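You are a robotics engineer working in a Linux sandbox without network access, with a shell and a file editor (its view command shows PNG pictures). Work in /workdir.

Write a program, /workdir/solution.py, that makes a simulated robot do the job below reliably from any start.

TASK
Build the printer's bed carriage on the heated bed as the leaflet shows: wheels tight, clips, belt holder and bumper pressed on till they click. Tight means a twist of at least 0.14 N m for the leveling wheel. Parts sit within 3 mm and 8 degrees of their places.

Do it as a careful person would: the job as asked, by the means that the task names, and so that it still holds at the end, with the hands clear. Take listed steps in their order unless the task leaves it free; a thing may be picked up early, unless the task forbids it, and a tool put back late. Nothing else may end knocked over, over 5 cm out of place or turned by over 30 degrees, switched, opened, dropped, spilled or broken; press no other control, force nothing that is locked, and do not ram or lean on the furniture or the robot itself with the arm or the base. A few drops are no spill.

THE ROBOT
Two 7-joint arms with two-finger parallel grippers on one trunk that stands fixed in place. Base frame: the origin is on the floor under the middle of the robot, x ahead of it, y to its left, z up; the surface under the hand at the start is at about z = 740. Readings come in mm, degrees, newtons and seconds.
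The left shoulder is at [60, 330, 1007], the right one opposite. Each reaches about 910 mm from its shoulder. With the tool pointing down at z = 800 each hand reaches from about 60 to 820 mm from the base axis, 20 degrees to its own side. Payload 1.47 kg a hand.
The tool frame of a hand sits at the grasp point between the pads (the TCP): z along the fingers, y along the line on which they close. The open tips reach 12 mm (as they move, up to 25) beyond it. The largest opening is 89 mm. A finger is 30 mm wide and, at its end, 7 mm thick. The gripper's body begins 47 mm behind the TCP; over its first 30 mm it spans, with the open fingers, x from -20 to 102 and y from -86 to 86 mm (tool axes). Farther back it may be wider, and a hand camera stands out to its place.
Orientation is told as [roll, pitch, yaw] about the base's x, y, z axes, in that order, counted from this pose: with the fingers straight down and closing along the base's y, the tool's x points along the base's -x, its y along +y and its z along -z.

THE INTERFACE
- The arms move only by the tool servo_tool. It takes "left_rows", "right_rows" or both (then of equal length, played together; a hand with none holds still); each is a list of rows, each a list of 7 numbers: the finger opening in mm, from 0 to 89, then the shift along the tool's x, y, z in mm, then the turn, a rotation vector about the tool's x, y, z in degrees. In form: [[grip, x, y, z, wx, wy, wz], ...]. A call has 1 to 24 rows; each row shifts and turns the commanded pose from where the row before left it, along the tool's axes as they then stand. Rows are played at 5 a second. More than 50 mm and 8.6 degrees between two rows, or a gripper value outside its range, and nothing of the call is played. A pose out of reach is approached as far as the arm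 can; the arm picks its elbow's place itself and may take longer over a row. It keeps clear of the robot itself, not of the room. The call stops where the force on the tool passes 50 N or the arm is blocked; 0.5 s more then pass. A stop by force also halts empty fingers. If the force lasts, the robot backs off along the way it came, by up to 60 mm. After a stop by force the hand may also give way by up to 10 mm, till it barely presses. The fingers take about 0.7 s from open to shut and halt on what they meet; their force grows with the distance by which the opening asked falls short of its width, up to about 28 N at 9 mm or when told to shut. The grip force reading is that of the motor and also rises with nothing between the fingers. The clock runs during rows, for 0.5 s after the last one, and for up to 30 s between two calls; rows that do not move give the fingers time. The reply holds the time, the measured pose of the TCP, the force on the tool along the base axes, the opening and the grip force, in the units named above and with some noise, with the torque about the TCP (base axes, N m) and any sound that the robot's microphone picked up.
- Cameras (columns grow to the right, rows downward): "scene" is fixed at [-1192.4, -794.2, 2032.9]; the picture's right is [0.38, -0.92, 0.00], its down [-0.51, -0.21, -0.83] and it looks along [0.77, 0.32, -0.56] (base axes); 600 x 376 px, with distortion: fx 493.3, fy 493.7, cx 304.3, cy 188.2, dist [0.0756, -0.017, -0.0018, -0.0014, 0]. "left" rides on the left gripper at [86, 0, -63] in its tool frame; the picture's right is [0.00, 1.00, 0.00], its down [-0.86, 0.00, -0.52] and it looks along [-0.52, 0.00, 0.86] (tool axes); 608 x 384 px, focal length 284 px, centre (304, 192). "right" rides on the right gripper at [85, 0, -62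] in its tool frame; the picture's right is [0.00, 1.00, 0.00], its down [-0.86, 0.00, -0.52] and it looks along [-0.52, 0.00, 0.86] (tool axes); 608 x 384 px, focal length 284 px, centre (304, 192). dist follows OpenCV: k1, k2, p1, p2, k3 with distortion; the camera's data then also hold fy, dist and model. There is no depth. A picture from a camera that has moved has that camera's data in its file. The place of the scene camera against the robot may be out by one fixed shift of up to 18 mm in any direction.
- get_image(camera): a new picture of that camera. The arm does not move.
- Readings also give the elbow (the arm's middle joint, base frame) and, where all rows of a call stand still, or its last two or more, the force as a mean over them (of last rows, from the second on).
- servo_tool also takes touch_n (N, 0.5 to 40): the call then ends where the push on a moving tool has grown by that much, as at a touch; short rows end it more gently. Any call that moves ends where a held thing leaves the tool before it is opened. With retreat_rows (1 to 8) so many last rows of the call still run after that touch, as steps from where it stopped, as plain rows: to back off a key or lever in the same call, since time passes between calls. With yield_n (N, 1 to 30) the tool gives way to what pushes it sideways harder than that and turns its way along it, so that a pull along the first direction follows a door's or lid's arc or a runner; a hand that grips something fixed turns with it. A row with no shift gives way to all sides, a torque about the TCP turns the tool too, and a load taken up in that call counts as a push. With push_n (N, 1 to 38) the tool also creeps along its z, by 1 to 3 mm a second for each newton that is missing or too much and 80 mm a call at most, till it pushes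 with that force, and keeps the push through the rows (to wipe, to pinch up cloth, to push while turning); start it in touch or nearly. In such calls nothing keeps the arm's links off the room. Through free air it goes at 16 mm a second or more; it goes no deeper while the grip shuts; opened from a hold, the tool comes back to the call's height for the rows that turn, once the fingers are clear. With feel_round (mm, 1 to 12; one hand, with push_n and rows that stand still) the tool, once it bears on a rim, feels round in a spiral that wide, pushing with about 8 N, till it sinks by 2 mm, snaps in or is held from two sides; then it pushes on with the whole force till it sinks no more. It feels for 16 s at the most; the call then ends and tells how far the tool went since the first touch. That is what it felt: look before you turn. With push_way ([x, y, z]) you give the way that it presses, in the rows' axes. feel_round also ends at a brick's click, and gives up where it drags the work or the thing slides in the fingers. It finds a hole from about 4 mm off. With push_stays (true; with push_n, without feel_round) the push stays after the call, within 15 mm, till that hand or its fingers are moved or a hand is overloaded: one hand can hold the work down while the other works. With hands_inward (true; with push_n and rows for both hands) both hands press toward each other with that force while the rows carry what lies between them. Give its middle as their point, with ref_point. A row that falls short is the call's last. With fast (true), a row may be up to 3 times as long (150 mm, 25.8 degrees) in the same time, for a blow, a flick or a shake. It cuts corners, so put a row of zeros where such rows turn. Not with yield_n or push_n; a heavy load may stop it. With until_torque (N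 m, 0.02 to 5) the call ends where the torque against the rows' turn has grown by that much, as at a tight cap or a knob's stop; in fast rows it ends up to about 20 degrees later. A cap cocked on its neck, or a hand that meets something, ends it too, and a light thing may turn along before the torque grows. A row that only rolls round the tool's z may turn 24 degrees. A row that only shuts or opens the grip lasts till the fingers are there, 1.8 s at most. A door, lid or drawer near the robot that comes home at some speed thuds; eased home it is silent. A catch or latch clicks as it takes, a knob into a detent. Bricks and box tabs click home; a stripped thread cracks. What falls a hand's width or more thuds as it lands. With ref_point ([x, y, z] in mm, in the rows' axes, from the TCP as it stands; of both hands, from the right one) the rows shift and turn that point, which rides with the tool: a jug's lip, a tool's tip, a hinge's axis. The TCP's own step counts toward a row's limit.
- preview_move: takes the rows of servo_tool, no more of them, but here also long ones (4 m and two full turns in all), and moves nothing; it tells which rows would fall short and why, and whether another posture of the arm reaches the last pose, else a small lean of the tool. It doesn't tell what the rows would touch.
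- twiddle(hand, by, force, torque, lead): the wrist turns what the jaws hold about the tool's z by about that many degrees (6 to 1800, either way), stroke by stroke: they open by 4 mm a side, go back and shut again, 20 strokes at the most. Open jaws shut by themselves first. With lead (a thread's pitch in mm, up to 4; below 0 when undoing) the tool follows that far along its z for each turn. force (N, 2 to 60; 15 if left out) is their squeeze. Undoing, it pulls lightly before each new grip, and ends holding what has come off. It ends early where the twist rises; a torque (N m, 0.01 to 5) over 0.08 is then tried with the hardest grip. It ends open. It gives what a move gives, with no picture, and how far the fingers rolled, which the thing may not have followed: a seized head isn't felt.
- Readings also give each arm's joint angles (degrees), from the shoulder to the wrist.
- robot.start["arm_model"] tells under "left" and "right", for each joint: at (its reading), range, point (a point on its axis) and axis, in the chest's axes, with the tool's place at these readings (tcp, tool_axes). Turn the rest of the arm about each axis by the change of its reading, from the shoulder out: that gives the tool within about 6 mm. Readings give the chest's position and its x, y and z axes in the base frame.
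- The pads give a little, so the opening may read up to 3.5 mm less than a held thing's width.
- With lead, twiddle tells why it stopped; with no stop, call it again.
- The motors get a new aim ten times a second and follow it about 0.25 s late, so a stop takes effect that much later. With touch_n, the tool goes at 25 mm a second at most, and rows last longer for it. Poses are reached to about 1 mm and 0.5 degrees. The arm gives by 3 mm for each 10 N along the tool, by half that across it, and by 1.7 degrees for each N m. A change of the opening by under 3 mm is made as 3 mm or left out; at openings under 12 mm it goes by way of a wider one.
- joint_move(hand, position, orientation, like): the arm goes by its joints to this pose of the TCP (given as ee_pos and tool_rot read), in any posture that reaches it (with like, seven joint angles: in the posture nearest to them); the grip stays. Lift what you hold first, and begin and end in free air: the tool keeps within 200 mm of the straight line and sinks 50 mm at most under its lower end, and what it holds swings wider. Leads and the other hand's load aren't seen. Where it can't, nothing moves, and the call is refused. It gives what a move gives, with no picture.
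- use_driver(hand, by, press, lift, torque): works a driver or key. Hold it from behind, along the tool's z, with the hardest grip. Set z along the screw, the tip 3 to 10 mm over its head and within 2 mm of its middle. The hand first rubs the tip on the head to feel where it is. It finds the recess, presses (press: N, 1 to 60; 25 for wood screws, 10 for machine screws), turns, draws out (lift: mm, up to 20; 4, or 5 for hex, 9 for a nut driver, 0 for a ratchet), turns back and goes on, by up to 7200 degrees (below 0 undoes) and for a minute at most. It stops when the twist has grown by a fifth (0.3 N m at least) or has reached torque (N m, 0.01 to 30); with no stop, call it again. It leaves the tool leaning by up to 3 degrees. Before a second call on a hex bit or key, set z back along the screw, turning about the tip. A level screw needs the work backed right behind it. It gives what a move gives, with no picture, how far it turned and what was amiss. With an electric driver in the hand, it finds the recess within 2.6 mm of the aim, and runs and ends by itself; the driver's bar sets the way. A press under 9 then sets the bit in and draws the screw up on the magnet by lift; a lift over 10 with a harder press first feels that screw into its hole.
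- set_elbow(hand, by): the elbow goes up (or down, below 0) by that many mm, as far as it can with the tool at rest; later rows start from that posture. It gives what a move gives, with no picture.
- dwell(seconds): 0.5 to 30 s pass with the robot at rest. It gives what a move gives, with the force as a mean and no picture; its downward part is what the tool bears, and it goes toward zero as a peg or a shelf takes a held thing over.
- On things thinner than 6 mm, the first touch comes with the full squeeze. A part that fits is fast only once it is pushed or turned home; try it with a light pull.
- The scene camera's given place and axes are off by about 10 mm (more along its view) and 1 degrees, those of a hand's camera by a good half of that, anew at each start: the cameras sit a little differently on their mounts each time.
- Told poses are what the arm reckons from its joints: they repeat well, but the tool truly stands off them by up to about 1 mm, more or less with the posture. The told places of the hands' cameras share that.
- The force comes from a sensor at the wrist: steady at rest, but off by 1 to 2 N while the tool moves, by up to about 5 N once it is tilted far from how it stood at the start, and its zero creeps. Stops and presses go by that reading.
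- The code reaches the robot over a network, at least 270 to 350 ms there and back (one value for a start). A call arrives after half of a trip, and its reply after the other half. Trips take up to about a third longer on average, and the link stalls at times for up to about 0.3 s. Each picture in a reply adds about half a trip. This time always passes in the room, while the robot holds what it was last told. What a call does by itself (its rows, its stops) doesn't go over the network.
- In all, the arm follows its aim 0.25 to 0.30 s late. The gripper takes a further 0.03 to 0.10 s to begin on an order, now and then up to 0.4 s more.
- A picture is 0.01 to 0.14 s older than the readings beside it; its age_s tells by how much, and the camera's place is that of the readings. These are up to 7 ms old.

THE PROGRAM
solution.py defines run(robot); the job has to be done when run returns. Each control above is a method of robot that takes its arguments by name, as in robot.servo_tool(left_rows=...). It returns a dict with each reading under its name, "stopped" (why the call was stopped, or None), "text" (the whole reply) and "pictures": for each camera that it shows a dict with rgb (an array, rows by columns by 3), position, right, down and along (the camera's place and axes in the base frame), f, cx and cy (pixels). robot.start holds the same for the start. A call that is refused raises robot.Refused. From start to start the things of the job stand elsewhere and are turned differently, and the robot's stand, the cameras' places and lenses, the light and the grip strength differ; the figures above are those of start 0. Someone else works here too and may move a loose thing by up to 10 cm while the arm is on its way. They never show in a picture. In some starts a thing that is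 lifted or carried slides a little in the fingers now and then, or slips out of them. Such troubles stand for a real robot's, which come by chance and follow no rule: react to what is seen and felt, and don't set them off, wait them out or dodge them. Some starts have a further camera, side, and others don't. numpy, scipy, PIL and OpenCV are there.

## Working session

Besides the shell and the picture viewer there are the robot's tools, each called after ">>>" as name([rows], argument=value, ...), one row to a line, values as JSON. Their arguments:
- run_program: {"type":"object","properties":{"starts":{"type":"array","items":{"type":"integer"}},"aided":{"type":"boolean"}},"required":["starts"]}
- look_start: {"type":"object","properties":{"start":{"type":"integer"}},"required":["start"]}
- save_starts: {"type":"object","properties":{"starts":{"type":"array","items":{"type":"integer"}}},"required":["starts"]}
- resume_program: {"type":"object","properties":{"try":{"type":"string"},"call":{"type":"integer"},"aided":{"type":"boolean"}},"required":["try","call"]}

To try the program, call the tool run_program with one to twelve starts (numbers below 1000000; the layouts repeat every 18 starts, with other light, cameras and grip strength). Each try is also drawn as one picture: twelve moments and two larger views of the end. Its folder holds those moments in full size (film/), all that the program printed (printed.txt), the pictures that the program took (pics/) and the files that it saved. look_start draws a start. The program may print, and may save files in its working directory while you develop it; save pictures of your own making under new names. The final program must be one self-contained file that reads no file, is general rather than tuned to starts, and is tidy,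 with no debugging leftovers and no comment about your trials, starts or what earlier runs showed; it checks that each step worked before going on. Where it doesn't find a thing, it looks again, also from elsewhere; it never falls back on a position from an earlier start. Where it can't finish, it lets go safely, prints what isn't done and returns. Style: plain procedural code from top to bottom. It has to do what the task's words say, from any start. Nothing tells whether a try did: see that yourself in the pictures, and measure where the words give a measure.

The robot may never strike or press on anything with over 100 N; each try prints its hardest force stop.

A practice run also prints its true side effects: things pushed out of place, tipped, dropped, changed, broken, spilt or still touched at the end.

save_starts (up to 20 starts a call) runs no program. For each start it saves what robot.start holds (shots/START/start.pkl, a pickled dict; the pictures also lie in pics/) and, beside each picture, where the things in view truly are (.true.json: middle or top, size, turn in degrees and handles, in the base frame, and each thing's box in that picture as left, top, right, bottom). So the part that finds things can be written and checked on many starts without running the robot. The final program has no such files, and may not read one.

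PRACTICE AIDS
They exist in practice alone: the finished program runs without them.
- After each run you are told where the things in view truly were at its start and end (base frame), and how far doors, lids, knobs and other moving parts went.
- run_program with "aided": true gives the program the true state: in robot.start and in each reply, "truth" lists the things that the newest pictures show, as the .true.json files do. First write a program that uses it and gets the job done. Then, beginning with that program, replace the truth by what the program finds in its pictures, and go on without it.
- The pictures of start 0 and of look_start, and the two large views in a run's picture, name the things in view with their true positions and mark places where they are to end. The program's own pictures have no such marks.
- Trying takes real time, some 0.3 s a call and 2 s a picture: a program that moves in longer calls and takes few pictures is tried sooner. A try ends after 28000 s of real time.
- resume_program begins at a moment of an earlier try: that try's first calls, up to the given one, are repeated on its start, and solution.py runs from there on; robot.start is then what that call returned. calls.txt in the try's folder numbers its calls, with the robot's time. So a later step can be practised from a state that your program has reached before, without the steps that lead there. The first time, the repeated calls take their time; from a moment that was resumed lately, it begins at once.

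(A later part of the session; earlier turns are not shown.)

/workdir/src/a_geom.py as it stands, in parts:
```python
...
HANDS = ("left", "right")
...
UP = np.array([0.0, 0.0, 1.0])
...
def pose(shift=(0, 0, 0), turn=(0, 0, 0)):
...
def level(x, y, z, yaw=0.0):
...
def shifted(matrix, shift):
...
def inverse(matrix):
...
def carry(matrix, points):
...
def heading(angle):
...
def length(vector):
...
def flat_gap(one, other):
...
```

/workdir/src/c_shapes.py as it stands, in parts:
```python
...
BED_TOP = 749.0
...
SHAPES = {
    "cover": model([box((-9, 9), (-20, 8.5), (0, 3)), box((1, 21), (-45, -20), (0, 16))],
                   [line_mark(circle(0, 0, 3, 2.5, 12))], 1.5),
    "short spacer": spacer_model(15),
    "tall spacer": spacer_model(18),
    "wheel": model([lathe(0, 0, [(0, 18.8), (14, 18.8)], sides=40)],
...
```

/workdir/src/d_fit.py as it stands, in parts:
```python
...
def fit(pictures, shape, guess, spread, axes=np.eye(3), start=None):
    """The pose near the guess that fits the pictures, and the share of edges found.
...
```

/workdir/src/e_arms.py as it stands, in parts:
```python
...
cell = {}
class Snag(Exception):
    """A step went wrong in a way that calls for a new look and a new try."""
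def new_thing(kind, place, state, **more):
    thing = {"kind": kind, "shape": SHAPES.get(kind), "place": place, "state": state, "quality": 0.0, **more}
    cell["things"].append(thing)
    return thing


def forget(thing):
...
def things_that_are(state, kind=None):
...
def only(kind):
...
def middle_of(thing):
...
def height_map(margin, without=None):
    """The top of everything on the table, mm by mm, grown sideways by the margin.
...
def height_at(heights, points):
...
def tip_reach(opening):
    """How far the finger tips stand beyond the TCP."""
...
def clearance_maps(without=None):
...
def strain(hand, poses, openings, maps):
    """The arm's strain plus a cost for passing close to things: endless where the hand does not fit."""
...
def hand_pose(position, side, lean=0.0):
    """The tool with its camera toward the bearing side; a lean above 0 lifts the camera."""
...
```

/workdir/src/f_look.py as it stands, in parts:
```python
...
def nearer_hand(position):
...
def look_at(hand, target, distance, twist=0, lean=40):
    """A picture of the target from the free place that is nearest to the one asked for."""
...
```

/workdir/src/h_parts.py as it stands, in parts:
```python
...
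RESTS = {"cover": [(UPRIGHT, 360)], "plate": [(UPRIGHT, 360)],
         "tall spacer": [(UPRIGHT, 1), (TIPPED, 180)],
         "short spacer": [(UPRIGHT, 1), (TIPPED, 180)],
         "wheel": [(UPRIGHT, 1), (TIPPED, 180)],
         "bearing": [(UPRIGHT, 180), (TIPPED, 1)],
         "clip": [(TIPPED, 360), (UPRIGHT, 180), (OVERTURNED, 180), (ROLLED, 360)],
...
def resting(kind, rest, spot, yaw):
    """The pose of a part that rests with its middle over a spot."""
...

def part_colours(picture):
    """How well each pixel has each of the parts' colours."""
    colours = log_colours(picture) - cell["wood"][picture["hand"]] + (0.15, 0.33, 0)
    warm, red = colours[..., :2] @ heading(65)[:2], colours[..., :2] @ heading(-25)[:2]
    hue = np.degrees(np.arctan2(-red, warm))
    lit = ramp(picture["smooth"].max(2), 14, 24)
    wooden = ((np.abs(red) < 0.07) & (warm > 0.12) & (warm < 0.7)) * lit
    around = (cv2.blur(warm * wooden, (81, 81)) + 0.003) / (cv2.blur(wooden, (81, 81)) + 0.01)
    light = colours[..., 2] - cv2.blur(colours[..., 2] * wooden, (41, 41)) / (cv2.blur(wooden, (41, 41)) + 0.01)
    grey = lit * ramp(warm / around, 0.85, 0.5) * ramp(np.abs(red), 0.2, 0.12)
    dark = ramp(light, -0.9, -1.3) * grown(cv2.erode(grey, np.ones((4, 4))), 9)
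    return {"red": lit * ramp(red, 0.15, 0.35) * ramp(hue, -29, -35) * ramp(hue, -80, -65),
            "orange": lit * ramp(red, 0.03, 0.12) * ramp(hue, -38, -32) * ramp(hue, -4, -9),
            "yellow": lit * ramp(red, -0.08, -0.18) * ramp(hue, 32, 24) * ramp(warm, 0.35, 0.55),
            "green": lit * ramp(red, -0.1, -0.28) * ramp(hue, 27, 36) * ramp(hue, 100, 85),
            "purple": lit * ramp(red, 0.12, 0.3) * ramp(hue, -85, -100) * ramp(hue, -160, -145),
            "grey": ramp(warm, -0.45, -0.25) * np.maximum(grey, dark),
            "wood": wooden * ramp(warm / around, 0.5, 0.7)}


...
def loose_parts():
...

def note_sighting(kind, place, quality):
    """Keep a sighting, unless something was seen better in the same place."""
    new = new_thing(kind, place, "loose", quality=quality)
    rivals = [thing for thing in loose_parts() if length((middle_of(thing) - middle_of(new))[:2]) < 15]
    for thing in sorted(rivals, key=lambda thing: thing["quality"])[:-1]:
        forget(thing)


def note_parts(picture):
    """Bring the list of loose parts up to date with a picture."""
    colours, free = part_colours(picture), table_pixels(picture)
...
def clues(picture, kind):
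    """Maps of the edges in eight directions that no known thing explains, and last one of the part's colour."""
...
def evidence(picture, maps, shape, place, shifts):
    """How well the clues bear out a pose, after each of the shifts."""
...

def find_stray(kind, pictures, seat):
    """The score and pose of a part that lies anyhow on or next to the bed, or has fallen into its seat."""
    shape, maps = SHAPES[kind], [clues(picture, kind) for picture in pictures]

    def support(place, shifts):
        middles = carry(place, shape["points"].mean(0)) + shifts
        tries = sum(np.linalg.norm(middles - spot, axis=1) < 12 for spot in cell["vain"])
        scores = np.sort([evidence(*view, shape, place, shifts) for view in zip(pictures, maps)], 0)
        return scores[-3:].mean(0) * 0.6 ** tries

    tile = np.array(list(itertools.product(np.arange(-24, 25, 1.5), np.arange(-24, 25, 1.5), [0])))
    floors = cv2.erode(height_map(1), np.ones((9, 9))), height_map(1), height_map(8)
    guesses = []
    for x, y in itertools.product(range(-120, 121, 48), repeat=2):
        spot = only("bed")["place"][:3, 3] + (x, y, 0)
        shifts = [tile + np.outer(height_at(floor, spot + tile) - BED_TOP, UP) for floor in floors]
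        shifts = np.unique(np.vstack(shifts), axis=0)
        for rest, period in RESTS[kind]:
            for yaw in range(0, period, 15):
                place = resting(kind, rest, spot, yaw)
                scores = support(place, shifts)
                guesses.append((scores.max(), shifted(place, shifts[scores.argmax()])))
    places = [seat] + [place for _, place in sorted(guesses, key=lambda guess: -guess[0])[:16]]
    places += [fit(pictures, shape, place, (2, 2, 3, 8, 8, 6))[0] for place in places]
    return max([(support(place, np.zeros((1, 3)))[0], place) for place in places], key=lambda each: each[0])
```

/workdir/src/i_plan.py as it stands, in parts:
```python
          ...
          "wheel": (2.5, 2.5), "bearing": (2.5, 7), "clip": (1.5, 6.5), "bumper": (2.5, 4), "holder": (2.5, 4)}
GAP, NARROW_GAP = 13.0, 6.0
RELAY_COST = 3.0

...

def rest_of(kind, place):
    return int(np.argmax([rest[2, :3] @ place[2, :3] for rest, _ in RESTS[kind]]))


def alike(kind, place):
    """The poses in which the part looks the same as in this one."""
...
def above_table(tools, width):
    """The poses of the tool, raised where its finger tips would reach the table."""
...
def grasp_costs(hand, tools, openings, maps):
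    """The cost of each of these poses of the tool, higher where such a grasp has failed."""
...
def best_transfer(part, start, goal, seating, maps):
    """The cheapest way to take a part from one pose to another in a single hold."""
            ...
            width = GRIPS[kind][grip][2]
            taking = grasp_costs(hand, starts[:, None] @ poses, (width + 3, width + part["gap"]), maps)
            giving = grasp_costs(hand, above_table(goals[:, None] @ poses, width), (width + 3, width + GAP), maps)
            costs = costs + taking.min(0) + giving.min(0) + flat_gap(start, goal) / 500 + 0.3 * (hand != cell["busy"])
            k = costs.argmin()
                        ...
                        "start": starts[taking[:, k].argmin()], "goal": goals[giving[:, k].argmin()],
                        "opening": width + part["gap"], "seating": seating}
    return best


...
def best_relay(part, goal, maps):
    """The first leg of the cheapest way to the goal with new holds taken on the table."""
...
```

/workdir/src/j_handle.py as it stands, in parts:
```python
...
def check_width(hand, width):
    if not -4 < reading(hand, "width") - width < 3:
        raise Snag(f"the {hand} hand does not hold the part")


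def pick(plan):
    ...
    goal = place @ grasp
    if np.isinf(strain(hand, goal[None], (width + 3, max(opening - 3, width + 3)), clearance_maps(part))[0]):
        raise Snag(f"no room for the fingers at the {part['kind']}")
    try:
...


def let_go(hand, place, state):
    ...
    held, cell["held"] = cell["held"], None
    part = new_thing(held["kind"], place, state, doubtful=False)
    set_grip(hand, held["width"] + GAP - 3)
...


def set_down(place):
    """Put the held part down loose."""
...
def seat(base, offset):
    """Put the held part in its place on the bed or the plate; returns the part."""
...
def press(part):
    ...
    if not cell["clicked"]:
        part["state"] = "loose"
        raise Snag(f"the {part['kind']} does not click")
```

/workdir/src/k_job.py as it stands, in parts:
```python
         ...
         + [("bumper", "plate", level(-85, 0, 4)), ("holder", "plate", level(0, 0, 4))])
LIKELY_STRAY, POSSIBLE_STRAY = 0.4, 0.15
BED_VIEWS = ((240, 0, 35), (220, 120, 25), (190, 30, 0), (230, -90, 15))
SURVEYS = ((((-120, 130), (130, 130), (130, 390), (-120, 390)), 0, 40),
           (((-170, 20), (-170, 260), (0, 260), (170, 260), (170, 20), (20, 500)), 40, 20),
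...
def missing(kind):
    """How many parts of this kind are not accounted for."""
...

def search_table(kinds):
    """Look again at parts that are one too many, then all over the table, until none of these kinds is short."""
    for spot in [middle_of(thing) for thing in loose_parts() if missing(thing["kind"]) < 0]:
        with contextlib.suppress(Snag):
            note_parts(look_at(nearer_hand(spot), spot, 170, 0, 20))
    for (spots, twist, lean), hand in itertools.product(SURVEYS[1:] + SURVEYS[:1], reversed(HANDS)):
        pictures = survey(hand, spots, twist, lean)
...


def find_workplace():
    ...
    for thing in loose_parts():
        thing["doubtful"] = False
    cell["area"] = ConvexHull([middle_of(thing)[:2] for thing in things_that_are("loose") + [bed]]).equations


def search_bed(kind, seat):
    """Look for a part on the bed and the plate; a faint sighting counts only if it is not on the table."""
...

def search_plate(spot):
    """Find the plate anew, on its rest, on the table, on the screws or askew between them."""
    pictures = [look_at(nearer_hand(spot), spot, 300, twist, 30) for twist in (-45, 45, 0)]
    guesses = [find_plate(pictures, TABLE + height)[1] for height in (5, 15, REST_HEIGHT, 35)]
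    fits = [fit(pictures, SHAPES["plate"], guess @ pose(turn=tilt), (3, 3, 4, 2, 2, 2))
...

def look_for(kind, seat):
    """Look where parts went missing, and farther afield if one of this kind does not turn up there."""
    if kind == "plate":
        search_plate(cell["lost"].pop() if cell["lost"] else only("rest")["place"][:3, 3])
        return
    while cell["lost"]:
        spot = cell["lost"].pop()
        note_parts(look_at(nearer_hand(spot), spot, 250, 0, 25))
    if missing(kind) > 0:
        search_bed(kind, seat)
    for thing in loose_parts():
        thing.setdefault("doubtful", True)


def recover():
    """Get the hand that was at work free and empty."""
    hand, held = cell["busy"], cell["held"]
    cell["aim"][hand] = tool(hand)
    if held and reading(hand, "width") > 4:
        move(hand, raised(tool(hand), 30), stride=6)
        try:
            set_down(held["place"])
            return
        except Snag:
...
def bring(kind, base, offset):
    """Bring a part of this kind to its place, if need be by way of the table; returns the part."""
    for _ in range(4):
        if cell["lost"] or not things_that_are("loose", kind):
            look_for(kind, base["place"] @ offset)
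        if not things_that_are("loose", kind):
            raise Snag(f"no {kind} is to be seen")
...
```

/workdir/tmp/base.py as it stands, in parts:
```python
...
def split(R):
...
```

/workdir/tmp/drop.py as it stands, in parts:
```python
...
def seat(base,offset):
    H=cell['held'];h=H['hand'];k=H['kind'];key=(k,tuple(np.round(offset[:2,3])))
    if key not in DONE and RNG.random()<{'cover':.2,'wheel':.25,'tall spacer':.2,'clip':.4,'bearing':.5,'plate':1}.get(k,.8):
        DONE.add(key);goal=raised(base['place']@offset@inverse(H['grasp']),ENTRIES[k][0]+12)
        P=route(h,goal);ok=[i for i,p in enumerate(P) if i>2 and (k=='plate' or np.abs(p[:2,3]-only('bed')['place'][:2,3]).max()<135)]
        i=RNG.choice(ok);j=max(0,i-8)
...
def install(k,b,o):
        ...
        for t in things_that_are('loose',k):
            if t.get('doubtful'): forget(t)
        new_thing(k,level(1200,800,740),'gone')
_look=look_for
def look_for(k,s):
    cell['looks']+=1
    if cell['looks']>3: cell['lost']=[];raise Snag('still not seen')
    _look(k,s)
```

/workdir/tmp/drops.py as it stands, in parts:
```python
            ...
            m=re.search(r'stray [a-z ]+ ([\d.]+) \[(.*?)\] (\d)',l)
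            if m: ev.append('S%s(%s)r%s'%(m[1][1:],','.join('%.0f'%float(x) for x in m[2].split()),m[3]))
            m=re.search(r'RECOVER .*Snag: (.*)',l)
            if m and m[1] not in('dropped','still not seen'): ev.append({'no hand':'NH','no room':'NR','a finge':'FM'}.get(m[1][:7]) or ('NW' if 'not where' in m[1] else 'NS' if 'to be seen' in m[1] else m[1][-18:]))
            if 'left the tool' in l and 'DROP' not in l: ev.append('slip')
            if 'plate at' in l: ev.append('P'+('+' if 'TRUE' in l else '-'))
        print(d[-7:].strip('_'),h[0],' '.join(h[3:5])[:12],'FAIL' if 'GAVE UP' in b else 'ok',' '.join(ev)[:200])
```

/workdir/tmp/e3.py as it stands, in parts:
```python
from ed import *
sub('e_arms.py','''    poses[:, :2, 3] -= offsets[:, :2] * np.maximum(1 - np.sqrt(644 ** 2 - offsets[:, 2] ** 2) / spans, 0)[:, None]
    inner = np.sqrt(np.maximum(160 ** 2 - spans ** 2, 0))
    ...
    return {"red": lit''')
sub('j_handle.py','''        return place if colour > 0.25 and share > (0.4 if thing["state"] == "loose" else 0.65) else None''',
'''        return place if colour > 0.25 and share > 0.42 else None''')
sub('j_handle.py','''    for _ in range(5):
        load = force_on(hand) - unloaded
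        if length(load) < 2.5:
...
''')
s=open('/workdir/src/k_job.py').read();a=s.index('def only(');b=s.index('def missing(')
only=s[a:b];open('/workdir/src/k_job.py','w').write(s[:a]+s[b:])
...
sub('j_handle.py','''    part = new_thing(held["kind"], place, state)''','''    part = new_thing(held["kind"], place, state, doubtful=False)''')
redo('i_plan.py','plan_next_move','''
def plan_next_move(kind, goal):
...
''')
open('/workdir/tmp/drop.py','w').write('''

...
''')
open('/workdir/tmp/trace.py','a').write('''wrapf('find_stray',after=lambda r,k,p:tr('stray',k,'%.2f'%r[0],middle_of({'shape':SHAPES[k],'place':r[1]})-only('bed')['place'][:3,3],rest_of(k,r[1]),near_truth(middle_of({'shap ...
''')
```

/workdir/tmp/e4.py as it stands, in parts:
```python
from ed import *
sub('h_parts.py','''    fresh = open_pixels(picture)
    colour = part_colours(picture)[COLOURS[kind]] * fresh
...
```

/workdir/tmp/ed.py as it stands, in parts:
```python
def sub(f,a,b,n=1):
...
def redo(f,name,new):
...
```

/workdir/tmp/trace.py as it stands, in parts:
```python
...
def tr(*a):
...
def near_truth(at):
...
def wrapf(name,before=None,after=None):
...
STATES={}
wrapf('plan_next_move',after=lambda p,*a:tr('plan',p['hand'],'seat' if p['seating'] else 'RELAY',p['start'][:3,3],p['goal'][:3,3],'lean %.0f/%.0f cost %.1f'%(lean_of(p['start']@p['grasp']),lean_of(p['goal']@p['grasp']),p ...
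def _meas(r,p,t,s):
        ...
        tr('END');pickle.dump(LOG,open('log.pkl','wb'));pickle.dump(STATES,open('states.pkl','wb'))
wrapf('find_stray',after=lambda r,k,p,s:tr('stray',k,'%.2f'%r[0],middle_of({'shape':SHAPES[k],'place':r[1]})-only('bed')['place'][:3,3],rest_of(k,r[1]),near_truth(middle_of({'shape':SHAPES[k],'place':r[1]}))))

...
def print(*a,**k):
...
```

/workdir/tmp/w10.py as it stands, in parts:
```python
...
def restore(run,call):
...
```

```bash
cd /workdir && python3 - <<'E'
import sys;sys.path.insert(0,'tmp')
from ed import *
sub('e_arms.py','''"state": state, "quality": 0.0, **more}''','''"state": state, "quality": 0.0,
             "doubtful": False, "examined": False, **more}''')
sub('h_parts.py','''def part_colours(''','''def rest_of(kind, place):
    return int(np.argmax([rest[2, :3] @ place[2, :3] for rest, _ in RESTS[kind]]))


def part_colours(''')
redo('i_plan.py','rest_of','')
redo('h_parts.py','note_sighting','''
def note_sighting(kind, place, quality):
    """Keep a sighting, unless something was seen better in the same place; it is doubtful if it is news."""
    new = new_thing(kind, place, "loose", quality=quality, doubtful=True)
    rivals = [thing for thing in loose_parts() if length((middle_of(thing) - middle_of(new))[:2]) < 15]
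    for thing in sorted(rivals, key=lambda thing: thing["quality"])[:-1]:
        forget(thing)
        if thing["kind"] == kind and rest_of(kind, thing["place"]) == rest_of(kind, place):
            new.update(doubtful=thing["doubtful"], examined=thing["examined"])
''')
redo('h_parts.py','find_stray','''
def find_strays(kind, pictures, spots, seat):
    """Scores and poses, best first and well apart, of a part that lies anyhow near the spots, or in its seat."""
    shape, maps = SHAPES[kind], [clues(picture, kind) for picture in pictures]

    def support(place, shifts):
        return np.sort([evidence(*view, shape, place, shifts) for view in zip(pictures, maps)], 0)[-3:].mean(0)

    tile = np.array(list(itertools.product(np.arange(-24, 25, 1.5), np.arange(-24, 25, 1.5), [0])))
    floors = cv2.erode(height_map(1), np.ones((9, 9))), height_map(1), height_map(8)
    guesses = []
    for spot in np.array(spots) * (1, 1, 0):
        shifts = np.unique(np.vstack([tile + np.outer(height_at(floor, spot + tile), UP) for floor in floors]), axis=0)
        for rest, period in RESTS[kind]:
            for yaw in range(0, period, 15):
                place = resting(kind, rest, spot + BED_TOP * UP, yaw)
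                scores = support(place, shifts - BED_TOP * UP)
                guesses.append((scores.max(), shifted(place, shifts[scores.argmax()] - BED_TOP * UP)))
    fits = []
    for guess in [seat] + [place for _, place in sorted(guesses, key=lambda guess: -guess[0])[:24]]:
        for spread, trust in (((2, 2, 0.5, 0, 0, 6), 1.0), ((2, 2, 3, 8, 8, 6), 0.92)):
            place = fit(pictures, shape, guess, spread)[0]
            fits.append((trust * support(place, np.zeros((1, 3)))[0], place))
    strays = []
    for score, place in sorted(fits, key=lambda each: -each[0]):
        if all(flat_gap(place, other) > 30 for _, other in strays):
            strays.append((score, place))
    return strays
''')
sub('i_plan.py','GAP, NARROW_GAP = 13.0, 6.0\n','GAP, NARROW_GAP = 13.0, 5.0\n')
sub('i_plan.py','''            taking = grasp_costs(hand, starts[:, None] @ poses, (width + 3, width + part["gap"]), maps)
            giving = grasp_costs(hand, above_table(goals[:, None] @ poses, width), (width + 3, width + GAP), maps)
''','''            taking, giving = (grasp_costs(hand, tools, (width + 3, width + GAP), maps)
                              for tools in (starts[:, None] @ poses, above_table(goals[:, None] @ poses, width)))
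''')
sub('i_plan.py','width + part["gap"], "seating"','width + GAP, "seating"')
redo('i_plan.py','plan_next_move','''
def pinches(part):
    """Widths, poses of the tool and costs of all holds from straight above on opposite sides of a part."""
    points = carry(part["place"], part["shape"]["at"])
    for side in range(0, 360, 5):
        frame = hand_pose(middle_of(part), side)
        local = carry(inverse(frame), points)
        (_, left, top), (_, right, bottom) = local.min(0), local.max(0)
        width = right - left
        if width < min(np.ptp(points @ heading(side + turn)) for turn in (85, 95)) + 0.2:
            poses, costs = [], []
            for aside, depth in itertools.product(range(-15, 16, 3), np.arange(top + 4, bottom - 1.5, 2)):
                between = local[(np.abs(local[:, 0] - aside) < 13) & (local[:, 2] < depth), 1]
                if len(between) > 0.12 * len(local) and np.ptp(between) > width - 0.5:
                    poses.append(frame @ pose((aside, (left + right) / 2, depth - tip_reach(width))))
                    costs.append(4 * (1 - len(between) / len(local)) + width / 10)
            if poses:
                yield width, np.array(poses), np.array(costs)


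def best_rescue(part, maps):
    """The cheapest way to get a part that is hemmed in out onto the table, whichever way up."""
    best = {"cost": np.inf}
    foot = (*middle_of(part)[:2], carry(part["place"], part["shape"]["points"])[:, 2].min())
    goals = np.array([level(*spot, yaw) @ shifted(part["place"], np.negative(foot))
                      for spot in relay_spots(part) for yaw in (-45, 0, 45)])
    for (width, tools, costs), hand in itertools.product(pinches(part), HANDS):
        costs = costs + grasp_costs(hand, tools[None], [width + NARROW_GAP], maps)[0]
        if costs.min() < best["cost"]:
            grasp = inverse(part["place"]) @ tools[costs.argmin()]
            giving = strain(hand, goals @ grasp, [width + GAP], maps)
            if np.isfinite(giving.min()):
                best = {"cost": costs.min(), "part": part, "hand": hand, "grasp": grasp, "width": width,
                        "start": part["place"], "goal": goals[giving.argmin()], "opening": width + NARROW_GAP,
                        "seating": False}
    return best


def askew(part):
    return part["kind"] != "plate" and max(rest[2, :3] @ part["place"][2, :3]
                                           for rest, _ in RESTS[part["kind"]]) < np.cos(np.radians(6))


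def plan_next_move(kind, goal):
    """Which part to take toward the goal, with which hand, and how.

    A part that had gone astray comes first; if it lies askew it is put down flat before it is fitted.
    """
    parts = things_that_are("loose", kind)
    maps = [(part, clearance_maps(part)) for part in [part for part in parts if part["examined"]] or parts]
    plans = [best_transfer(part, part["place"], goal, True, each) for part, each in maps if not askew(part)]
    if kind != "plate" and all(plan["cost"] > RELAY_COST + 3 for plan in plans):
        plans += [best_relay(part, goal, each) for part, each in maps]
        if all(np.isinf(plan["cost"]) for plan in plans):
            plans += [best_rescue(part, each) for part, each in maps]
    plan = min(plans, key=lambda plan: plan["cost"])
    if np.isinf(plan["cost"]):
        for part, _ in maps:
            part["doubtful"] = True
        raise Snag(f"no hand can take the {kind}")
    return plan
''')
sub('j_handle.py','''    if np.isinf(strain(hand, goal[None], (width + 3, max(opening - 3, width + 3)), clearance_maps(part))[0]):
''','''    if np.isinf(strain(hand, goal[None], (width + 3, max(opening - 3, width + 3)), clearance_maps(part))[0]):
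''')
sub('j_handle.py','state, doubtful=False)','state, doubtful=held["examined"])')
sub('j_handle.py','''        part["state"] = "loose"
''','''        part.update(state="loose", doubtful=True)
''')
sub('k_job.py','LIKELY_STRAY, POSSIBLE_STRAY = 0.4, 0.15\n','LIKELY_STRAY, POSSIBLE_STRAY = 0.4, 0.18\n')
sub('k_job.py','''        thing["doubtful"] = False
''','''        thing["doubtful"] = rest_of(thing["kind"], thing["place"]) != 0
''')
sub('k_job.py','''def search_table(kinds):''','''def pictures_of(spots, views):
    """Pictures of each spot from each distance, twist and lean that the hand can take up."""
    pictures = []
    for spot, view in itertools.product(spots, views):
        with contextlib.suppress(Snag):
            pictures.append(look_at(nearer_hand(np.mean(spots, 0)), spot, *view))
    if not pictures:
        raise Snag("no place to look from")
    return pictures


def search_table(kinds):''')
sub('k_job.py','''        with contextlib.suppress(Snag):
            note_parts(look_at(nearer_hand(spot), spot, 170, 0, 20))
''','''        note_parts(look_at(nearer_hand(spot), spot, 170, 0, 20))
''')
redo('k_job.py','search_bed','''
def examine(stray, seat):
    """The score and pose of a part, seen from close by and from three sides."""
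    spots = [middle_of(stray)]
    return find_strays(stray["kind"], pictures_of(spots, CLOSE_VIEWS), spots, seat)[0]


def search_bed(kind, seat):
    """Look for a part on the bed and the plate; a faint sighting counts only if it is not on the table."""
    bed = only("bed")["place"]
    pictures = pictures_of(carry(bed, [(-85, 75, 0), (20, 75, 0), (-30, 0, 0), (20, -75, 0), (-85, -75, 0)]),
                           [(220, 0, 30)])
    for picture in pictures:
        note_parts(picture)
    if missing(kind) <= 0:
        return
    spots = carry(bed, list(itertools.product(range(-120, 121, 48), range(-120, 121, 48), [0])))
    best = (POSSIBLE_STRAY, None)
    for _, guess in find_strays(kind, pictures, spots, seat)[:4]:
        score, place = examine({"kind": kind, "shape": SHAPES[kind], "place": guess}, seat)
        score *= 0.6 ** sum(length(carry(place, SHAPES[kind]["points"].mean(0)) - spot) < 12 for spot in cell["vain"])
        best = max(best, (score, place), key=lambda each: each[0])
        if score > LIKELY_STRAY:
            break
    else:
        search_table([kind])
    if best[1] is not None and missing(kind) > 0:
        new_thing(kind, best[1], "loose", quality=2.0, examined=True)
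''')
sub('k_job.py','''    pictures = [look_at(nearer_hand(spot), spot, 300, twist, 30) for twist in (-45, 45, 0)]
''','''    pictures = pictures_of([spot], [(300, twist, 30) for twist in (-45, 45, 0)])
''')
sub('k_job.py','''SURVEYS = (''','''CLOSE_VIEWS = ((170, -80, 0), (170, 80, 0), (170, 0, 20))
SURVEYS = (''')
redo('k_job.py','look_for','''
def look_for(kind, seat):
    """Make sure of the loose parts of a kind: where any went missing, farther afield, and from close by."""
    if kind == "plate":
        if not things_that_are("loose", kind):
            search_plate(cell["lost"].pop() if cell["lost"] else only("rest")["place"][:3, 3])
        return
    if cell["lost"] or not things_that_are("loose", kind):
        while cell["lost"]:
            spot = cell["lost"].pop()
            note_parts(look_at(nearer_hand(spot), spot, 250, 0, 25))
        if missing(kind) > 0:
            search_bed(kind, seat)
    for part in things_that_are("loose", kind):
        if part["doubtful"]:
            forget(part)
            score, place = examine(part, seat)
            if score > POSSIBLE_STRAY:
                new_thing(kind, place, "loose", quality=2.0, examined=True)
''')
sub('k_job.py','''        if cell["lost"] or not things_that_are("loose", kind):
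            look_for(kind, base["place"] @ offset)
''','''        look_for(kind, base["place"] @ offset)
''')
sub('k_job.py','''    for _ in range(4):
        look_for''','''    for _ in range(5):
        look_for''')
sub('k_job.py','''            set_down(held["place"])
''','''            set_down(held["place"])["doubtful"] = True
''')
T='/workdir/tmp/trace.py'
s=open(T).read();i=s.index("wrapf('find_stray'");j=s.index('\n',i)
s=s[:i]+'''def _st(r,k,p,sp,s):
    m=lambda P:middle_of({'shape':SHAPES[k],'place':P})
    tr('stray' if len(sp)>1 else 'exam',k,'%.2f'%r[0][0],m(r[0][1])-only('bed')['place'][:3,3],rest_of(k,r[0][1]),'askew' if askew({'kind':k,'place':r[0][1]}) else 'flat',near_truth(m(r[0][1])))
wrapf('find_strays',after=_st)'''+s[j:]
s=s.replace("'seat' if p['seating'] else 'RELAY'","'seat' if p['seating'] else 'RELAY' if p['opening']-p['width']>9 else 'RESCUE'")
open(T,'w').write(s)
sub('/workdir/tmp/drop.py','''    cell['looks']+=1
    if cell['looks']>3: cell['lost']=[];raise Snag('still not seen')
    _look(k,s)''','''    cell['looks']+=not things_that_are('loose',k) or bool(cell['lost'])
    if cell['looks']>3: cell['lost']=[];raise Snag('still not seen')
    _look(k,s)''')
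sub('/workdir/tmp/drop.py',"if t.get('doubtful'): forget(t)","if t['doubtful'] or t['examined']: forget(t)")
E
./build.sh tmp/trace.py; cd tmp; cat > w17.py <<'E'
from w10 import *
import time,multiprocessing as mp
cv2.setNumThreads(1)
CASES=[('030_start4',1555,'holder'),('030_start8',653,'clip'),('032_start11',None,'holder'),('032_start1',None,'holder'),('032_start6',None,'clip'),('032_start12',None,'holder')]
def one(c):
    run,call,kind=c
    if call is None: call=[int(l.split()[0]) for l in open('/workdir/runs/%s/trace.txt'%run) if ' stray '+kind in l][0]
    L,p=restore(run,call);ps=[q for q in L if q['call']<=call][-5:];cell['things']=[dict({'examined':False,'doubtful':False},**t) for t in cell['things'] if t['state']!='gone']
    b=only('bed')['place'];spots=carry(b,list(itertools.product(range(-72,73,48),range(-72,73,48),[0])));goal=only('plate')['place']@level(0,0,4)
    s,P=find_strays(kind,ps,spots,goal)[0];part=new_thing(kind,P,'loose',examined=True);t0=time.time();r=best_rescue(part,clearance_maps(part))
    return run,kind,round(float(s),2),(middle_of(part)-b[:3,3]).round(),rest_of(kind,P),askew(part),round(r['cost'],1),r.get('width'),None if 'grasp' not in r else ((P@r['grasp'])[:3,3]-middle_of(part)).round(),round(time.time()-t0)
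with mp.Pool(2) as pool:
    for r in pool.imap(one,CASES): print(*r,flush=True)
E
OMP_NUM_THREADS=1 OPENBLAS_NUM_THREADS=1 python3 w17.py
```

```text
030_start4 holder 0.52 [-3. 24. 34.] 2 False 3.5 21.30756190154166 [ 3. -0. 20.] 0
030_start8 clip 0.7 [-30. -16.  16.] 3 False 5.0 16.5589787086532 [-12.  -3.  36.] 0
032_start11 holder 0.63 [-58.   0.  10.] 1 False inf None None 0
032_start1 holder 0.72 [-30.  80.  11.] 0 False 5.8 18.964222295021784 [ 8.  9. 17.] 0
032_start6 clip 0.54 [28.  8. 11.] 2 False inf None None 0
032_start12 holder 0.68 [-44.  10.  10.] 3 False 5.4 18.962269105769565 [-0. -6. 27.] 0
```

```bash
cd /workdir && python3 - <<'E'
import sys;sys.path.insert(0,'tmp')
from ed import *
sub('j_handle.py','if not -4 < reading','if not -6 < reading')
sub('/workdir/tmp/drop.py',"{'cover':.2,'wheel':.25,'tall spacer':.2,'clip':.4,'bearing':.5,'plate':1}.get(k,.8)","{'cover':.6,'wheel':.4,'tall spacer':.4,'clip':.6,'bearing':.5,'plate':.3}.get(k,.9)")
sub('/workdir/tmp/drop.py',"i>2 and (k=='plate' or np.abs(p[:2,3]-only('bed')['place'][:2,3]).max()<135)]","i>2 and (flat_gap(p,goal)>25 or i==len(P)-1)]")
sub('/workdir/tmp/drops.py',"r'stray [a-z ]+ ([\\d.]+) \\[(.*?)\\] (\\d)'","r'(?:stray|exam) [a-z ]+ ([\\d.]+) \\[(.*?)\\] (\\d) (a?)'")
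sub('/workdir/tmp/drops.py',"'S%s(%s)r%s'%(m[1][1:],','.join('%.0f'%float(x) for x in m[2].split()),m[3])","'%s%s(%s)r%s'%('X' if ' exam ' in l else 'S',m[1][1:],','.join('%.0f'%float(x) for x in m[2].split()),m[3]+m[4])")
sub('/workdir/tmp/drops.py',"            if 'plate at' in l","            if 'RESCUE' in l: ev.append('RESC')\n            if 'plate at' in l")
sub('/workdir/tmp/drops.py',"m[1][-18:]","'NI' if 'not go in' in m[1] else 'NC' if 'click' in m[1] else m[1][-10:].replace(' ','_')")
E
./build.sh tmp/drop.py tmp/trace.py; cd tmp;  (OMP_NUM_THREADS=1 python3 v17.py 0 2>&1 | tail -3 | cut -c1-250)
```

```text
    p=plan_next_move(kind,goal);p['part']['place']=p['goal'];cell['busy']=p['hand']
  File "<string>", line 1242, in plan_next_move
KeyError: 'examined'
```

>>> run_program(starts=[0,3,7,9,13,17], aided=true)

```text
start 0: the program ran to its end; ended at 6213 s after 2792 calls; force stops 0; side effects: none; picture: runs/033_start0/film.png
truly, at the start (base frame, mm): terminal cover middle [263.0, -34.0, 748.0], turned -152.0 degrees; short spacer middle [501.0, -194.0, 747.0], turned -107.0 degrees; tall spacer middle [427.0, -281.0, 749.0], turned -71.0 degrees; tall spacer middle [644.0, -305.0, 749.0], turned 82.0 degrees; carriage plate middle [410.0, 240.0, 770.0], turned -92.0 degrees; linear bearing middle [285.0, -374.0, 747.0], turned 37.0 degrees; linear bearing middle [584.0, -239.0, 747.0], turned -135.0 degrees; leveling wheel middle [539.0, -310.0, 747.0], turned 106.0 degrees; leveling wheel middle [392.0, -393.0, 747.0], turned 126.0 degrees; leveling wheel middle [527.0, -381.0, 747.0], turned 21.0 degrees; leveling wheel middle [405.0, -501.0, 747.0], turned -169.0 degrees; bearing clip middle [270.0, 158.0, 748.0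], turned -13.0 degrees; bearing clip middle [279.0, -108.0, 748.0], turned 129.0 degrees; bearing clip middle [519.0, -257.0, 748.0], turned -179.0 degrees; end bumper middle [264.0, 46.0, 749.0], turned 84.0 degrees; heated bed middle [442.0, 0.0, 761.0], turned -90.0 degrees
truly, at the end (base frame, mm): tall spacer middle [357.0, -86.0, 758.0], turned -9.0 degrees; carriage plate middle [442.0, -1.0, 773.0], turned -90.0 degrees; linear bearing middle [408.0, 41.0, 781.0], turned 90.0 degrees; linear bearing middle [442.0, -42.0, 780.0], turned 90.0 degrees; leveling wheel middle [527.0, 85.0, 781.0], turned -154.0 degrees; leveling wheel middle [358.0, -85.0, 778.0], turned -94.0 degrees; leveling wheel middle [357.0, 85.0, 781.0], turned -76.0 degrees; bearing clip middle [442.0, -43.0, 782.0], turned -90.0 degrees; bearing clip middle [408.0, 41.0, 782.0], turned -90.0 degrees; bearing clip middle [476.0, 41.0, 782.0], turned 90.0 degrees; belt holder middle [442.0, -1.0, 782.0], turned 90.0 degrees; end bumper middle [448.0, -276.0, 748.0], turned 151.0 degrees; bearing rack middle [362.0, -250.0, 744.0], turned -90.0 degrees; carriage rest middle [410.0, 240.0, 752.0], turned -92.0 degrees

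start 3: the program ran to its end; ended at 1155 s after 470 calls; force stops 0; side effects: none; picture: runs/033_start3/film.png
truly, at the start (base frame, mm): terminal cover middle [533.0, 405.0, 748.0], turned -12.0 degrees; short spacer middle [762.0, -407.0, 747.0], turned 150.0 degrees; tall spacer middle [444.0, 52.0, 749.0], turned -143.0 degrees; tall spacer middle [808.0, -366.0, 749.0], turned 98.0 degrees; tall spacer middle [702.0, -89.0, 749.0], turned -14.0 degrees; carriage plate middle [696.0, 352.0, 770.0], turned -105.0 degrees; linear bearing middle [430.0, 177.0, 747.0], turned -49.0 degrees; linear bearing middle [773.0, -83.0, 747.0], turned 49.0 degrees; linear bearing middle [463.0, 120.0, 747.0], turned -86.0 degrees; leveling wheel middle [445.0, -236.0, 747.0], turned 53.0 degrees; leveling wheel middle [647.0, -106.0, 747.0], turned 110.0 degrees; leveling wheel middle [648.0, -184.0, 747.0], turned 39.0 degrees; leveling wheel middle [688.0, -259.0, 747.0], turned -53.0 degrees; bearing clip middle [476.0, -70.0, 748.0], turned -43.0 degrees; bearing clip middle [745.0, -133.0, 748.0], turned -57.0 degrees; bearing clip middle [543.0, -371.0, 748.0], turned 135.0 degrees
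truly, at the end (base frame, mm): terminal cover middle [605.0, 317.0, 776.0], turned -48.0 degrees; short spacer middle [762.0, -407.0, 747.0], turned 150.0 degrees; tall spacer middle [444.0, 52.0, 749.0], turned -143.0 degrees; tall spacer middle [808.0, -366.0, 749.0], turned 98.0 degrees; carriage plate middle [696.0, 352.0, 770.0], turned -105.0 degrees; linear bearing middle [430.0, 177.0, 747.0], turned -49.0 degrees; linear bearing middle [463.0, 120.0, 747.0], turned -86.0 degrees; leveling wheel middle [445.0, -236.0, 747.0], turned 53.0 degrees; leveling wheel middle [647.0, -106.0, 747.0], turned 110.0 degrees; leveling wheel middle [648.0, -184.0, 747.0], turned 39.0 degrees; leveling wheel middle [688.0, -259.0, 747.0], turned -53.0 degrees; bearing clip middle [476.0, -70.0, 748.0], turned -43.0 degrees; bearing clip middle [745.0, -133.0, 748.0], turned -57.0 degrees; bearing clip middle [543.0, -371.0, 748.0], turned 135.0 degrees; belt holder middle [439.0, 384.0, 750.0], turned 7.0 degrees; end bumper middle [450.0, 223.0, 749.0], turned 117.0 degrees
Stopped: the cover could not be fitted. Not done: cover, tall spacer, tall spacer, tall spacer, short spacer, plate, wheel, wheel, wheel, wheel, bearing, bearing, bearing, clip, clip, clip, bumper, holder.

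start 7: the program ran to its end; ended at 1252 s after 520 calls; force stops 0; side effects: none; picture: runs/033_start7/film.png
truly, at the start (base frame, mm): terminal cover middle [257.0, 321.0, 748.0], turned -41.0 degrees; short spacer middle [250.0, 56.0, 747.0], turned -83.0 degrees; tall spacer middle [441.0, -270.0, 749.0], turned 133.0 degrees; tall spacer middle [262.0, -186.0, 749.0], turned -131.0 degrees; tall spacer middle [608.0, -118.0, 749.0], turned -155.0 degrees; carriage plate middle [505.0, 307.0, 770.0], turned -96.0 degrees; linear bearing middle [254.0, -322.0, 747.0], turned 80.0 degrees; linear bearing middle [294.0, -13.0, 747.0], turned 171.0 degrees; linear bearing middle [664.0, -268.0, 747.0], turned 144.0 degrees; leveling wheel middle [424.0, -120.0, 747.0], turned 42.0 degrees; leveling wheel middle [591.0, -291.0, 747.0], turned -22.0 degrees; leveling wheel middle [579.0, -188.0, 747.0], turned 97.0 degrees; leveling wheel middle [516.0, -318.0, 747.0], turned 19.0 degrees; bearing clip middle [546.0, -131.0, 748.0], turned -51.0 degrees; bearing clip middle [466.0, -188.0, 748.0], turned -159.0 degrees; bearing clip middle [292.0, -235.0, 748.0], turned 2.0 degrees
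truly, at the end (base frame, mm): terminal cover middle [300.0, 265.0, 748.0], turned -66.0 degrees; short spacer middle [250.0, 56.0, 747.0], turned -83.0 degrees; tall spacer middle [441.0, -270.0, 749.0], turned 133.0 degrees; tall spacer middle [262.0, -186.0, 749.0], turned -131.0 degrees; tall spacer middle [608.0, -118.0, 749.0], turned -155.0 degrees; carriage plate middle [505.0, 307.0, 770.0], turned -96.0 degrees; linear bearing middle [254.0, -322.0, 747.0], turned 80.0 degrees; linear bearing middle [294.0, -13.0, 747.0], turned 171.0 degrees; linear bearing middle [664.0, -268.0, 747.0], turned 144.0 degrees; leveling wheel middle [424.0, -120.0, 747.0], turned 42.0 degrees; leveling wheel middle [591.0, -291.0, 747.0], turned -22.0 degrees; leveling wheel middle [579.0, -188.0, 747.0], turned 97.0 degrees; leveling wheel middle [516.0, -318.0, 747.0], turned 19.0 degrees; bearing clip middle [546.0, -131.0, 748.0], turned -51.0 degrees; bearing clip middle [466.0, -188.0, 748.0], turned -159.0 degrees; bearing clip middle [292.0, -235.0, 748.0], turned 2.0 degrees
Stopped: the cover could not be fitted. Not done: cover, tall spacer, tall spacer, tall spacer, short spacer, plate, wheel, wheel, wheel, wheel, bearing, bearing, bearing, clip, clip, clip, bumper, holder.

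start 9: the program ran to its end; ended at 2508 s after 1199 calls; force stops 0; side effects: none; picture: runs/033_start9/film.png
truly, at the start (base frame, mm): terminal cover middle [529.0, 616.0, 748.0], turned -63.0 degrees; short spacer middle [656.0, -61.0, 747.0], turned 53.0 degrees; tall spacer middle [515.0, -41.0, 749.0], turned 88.0 degrees; tall spacer middle [814.0, -1.0, 749.0], turned 29.0 degrees; tall spacer middle [482.0, 112.0, 749.0], turned -136.0 degrees; carriage plate middle [660.0, 410.0, 770.0], turned -97.0 degrees; linear bearing middle [484.0, 236.0, 747.0], turned -9.0 degrees; linear bearing middle [638.0, -140.0, 747.0], turned -84.0 degrees; linear bearing middle [667.0, -19.0, 747.0], turned 69.0 degrees; leveling wheel middle [770.0, -168.0, 747.0], turned 152.0 degrees; leveling wheel middle [792.0, 87.0, 747.0], turned -74.0 degrees; leveling wheel middle [521.0, -309.0, 747.0], turned -73.0 degrees; leveling wheel middle [720.0, -340.0, 747.0], turned -89.0 degrees; bearing clip middle [455.0, -239.0, 748.0], turned -42.0 degrees; bearing clip middle [458.0, -3.0, 748.0], turned 72.0 degrees; bearing clip middle [837.0, -300.0, 748.0], turned -132.0 degrees
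truly, at the end (base frame, mm): terminal cover middle [734.0, 216.0, 757.0], turned -91.0 degrees; short spacer middle [728.0, 234.0, 759.0], turned 41.0 degrees; tall spacer middle [557.0, 65.0, 758.0], turned 109.0 degrees; tall spacer middle [558.0, 234.0, 758.0], turned 45.0 degrees; carriage plate middle [642.0, 149.0, 773.0], turned -90.0 degrees; linear bearing middle [677.0, 192.0, 781.0], turned -90.0 degrees; linear bearing middle [609.0, 192.0, 781.0], turned -91.0 degrees; linear bearing middle [643.0, 107.0, 781.0], turned 90.0 degrees; leveling wheel middle [727.0, 64.0, 781.0], turned 166.0 degrees; leveling wheel middle [727.0, 234.0, 781.0], turned -74.0 degrees; leveling wheel middle [557.0, 64.0, 781.0], turned -62.0 degrees; leveling wheel middle [557.0, 234.0, 781.0], turned 0.0 degrees; bearing clip middle [642.0, 107.0, 782.0], turned -90.0 degrees; bearing clip middle [677.0, 191.0, 782.0], turned 90.0 degrees; bearing clip middle [609.0, 192.0, 782.0], turned -91.0 degrees; belt holder middle [642.0, 149.0, 782.0], turned 90.0 degrees

start 13: the program ran to its end; ended at 1275 s after 530 calls; force stops 0; side effects: none; picture: runs/033_start13/film.png
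truly, at the start (base frame, mm): terminal cover middle [359.0, 342.0, 748.0], turned 89.0 degrees; short spacer middle [456.0, -413.0, 747.0], turned -122.0 degrees; tall spacer middle [545.0, -404.0, 749.0], turned 49.0 degrees; tall spacer middle [362.0, -413.0, 749.0], turned -85.0 degrees; tall spacer middle [758.0, -427.0, 749.0], turned 7.0 degrees; carriage plate middle [526.0, 259.0, 770.0], turned -104.0 degrees; linear bearing middle [314.0, -116.0, 747.0], turned 91.0 degrees; linear bearing middle [294.0, -27.0, 747.0], turned 114.0 degrees; linear bearing middle [596.0, -295.0, 747.0], turned -66.0 degrees; leveling wheel middle [652.0, -44.0, 747.0], turned -114.0 degrees; leveling wheel middle [644.0, -158.0, 747.0], turned 142.0 degrees; leveling wheel middle [479.0, -524.0, 747.0], turned 168.0 degrees; leveling wheel middle [534.0, -271.0, 747.0], turned 63.0 degrees; bearing clip middle [501.0, -209.0, 748.0], turned -148.0 degrees; bearing clip middle [306.0, -213.0, 748.0], turned -115.0 degrees; bearing clip middle [511.0, -357.0, 748.0], turned 122.0 degrees
truly, at the end (base frame, mm): terminal cover middle [366.0, 249.0, 748.0], turned 137.0 degrees; short spacer middle [456.0, -413.0, 747.0], turned -122.0 degrees; tall spacer middle [545.0, -404.0, 749.0], turned 49.0 degrees; tall spacer middle [362.0, -413.0, 749.0], turned -85.0 degrees; tall spacer middle [758.0, -427.0, 749.0], turned 7.0 degrees; carriage plate middle [526.0, 259.0, 770.0], turned -104.0 degrees; linear bearing middle [314.0, -116.0, 747.0], turned 91.0 degrees; linear bearing middle [294.0, -27.0, 747.0], turned 114.0 degrees; linear bearing middle [596.0, -295.0, 747.0], turned -66.0 degrees; leveling wheel middle [652.0, -44.0, 747.0], turned -114.0 degrees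; leveling wheel middle [644.0, -158.0, 747.0], turned 142.0 degrees; leveling wheel middle [479.0, -524.0, 747.0], turned 168.0 degrees; leveling wheel middle [534.0, -271.0, 747.0], turned 63.0 degrees; bearing clip middle [501.0, -209.0, 748.0], turned -148.0 degrees; bearing clip middle [306.0, -213.0, 748.0], turned -115.0 degrees; bearing clip middle [511.0, -357.0, 748.0], turned 122.0 degrees
Stopped: the cover could not be fitted. Not done: cover, tall spacer, tall spacer, tall spacer, short spacer, plate, wheel, wheel, wheel, wheel, bearing, bearing, bearing, clip, clip, clip, bumper, holder.

start 17: the program ran to its end; ended at 820 s after 312 calls; force stops 0; side effects: none; picture: runs/033_start17/film.png
truly, at the start (base frame, mm): terminal cover middle [405.0, -105.0, 748.0], turned -150.0 degrees; short spacer middle [689.0, -244.0, 747.0], turned -56.0 degrees; tall spacer middle [575.0, -245.0, 749.0], turned -88.0 degrees; tall spacer middle [393.0, -245.0, 749.0], turned 91.0 degrees; tall spacer middle [738.0, -457.0, 749.0], turned -98.0 degrees; carriage plate middle [621.0, 233.0, 770.0], turned -96.0 degrees; linear bearing middle [432.0, -396.0, 747.0], turned -33.0 degrees; linear bearing middle [693.0, -304.0, 747.0], turned 96.0 degrees; linear bearing middle [737.0, -98.0, 747.0], turned 78.0 degrees; leveling wheel middle [768.0, -27.0, 747.0], turned -54.0 degrees; leveling wheel middle [775.0, -227.0, 747.0], turned -79.0 degrees; leveling wheel middle [516.0, -510.0, 747.0], turned 67.0 degrees; leveling wheel middle [667.0, -453.0, 747.0], turned -91.0 degrees; bearing clip middle [411.0, 97.0, 748.0], turned 167.0 degrees; bearing clip middle [433.0, -298.0, 748.0], turned -15.0 degrees; bearing clip middle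 [421.0, -188.0, 748.0], turned -158.0 degrees
truly, at the end (base frame, mm): terminal cover middle [421.0, -63.0, 748.0], turned -122.0 degrees; short spacer middle [689.0, -244.0, 747.0], turned -56.0 degrees; tall spacer middle [575.0, -245.0, 749.0], turned -88.0 degrees; tall spacer middle [393.0, -245.0, 749.0], turned 91.0 degrees; tall spacer middle [738.0, -457.0, 749.0], turned -98.0 degrees; carriage plate middle [621.0, 233.0, 770.0], turned -96.0 degrees; linear bearing middle [432.0, -396.0, 747.0], turned -33.0 degrees; linear bearing middle [693.0, -304.0, 747.0], turned 96.0 degrees; linear bearing middle [737.0, -98.0, 747.0], turned 78.0 degrees; leveling wheel middle [768.0, -27.0, 747.0], turned -54.0 degrees; leveling wheel middle [775.0, -227.0, 747.0], turned -79.0 degrees; leveling wheel middle [516.0, -510.0, 747.0], turned 67.0 degrees; leveling wheel middle [667.0, -453.0, 747.0], turned -91.0 degrees; bearing clip middle [411.0, 97.0, 748.0], turned 167.0 degrees; bearing clip middle [433.0, -298.0, 748.0], turned -15.0 degrees; bearing clip middle [421.0, -188.0, 748.0], turned -158.0 degrees
Stopped: the cover could not be fitted. Not done: cover, tall spacer, tall spacer, tall spacer, short spacer, plate, wheel, wheel, wheel, wheel, bearing, bearing, bearing, clip, clip, clip, bumper, holder.
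```

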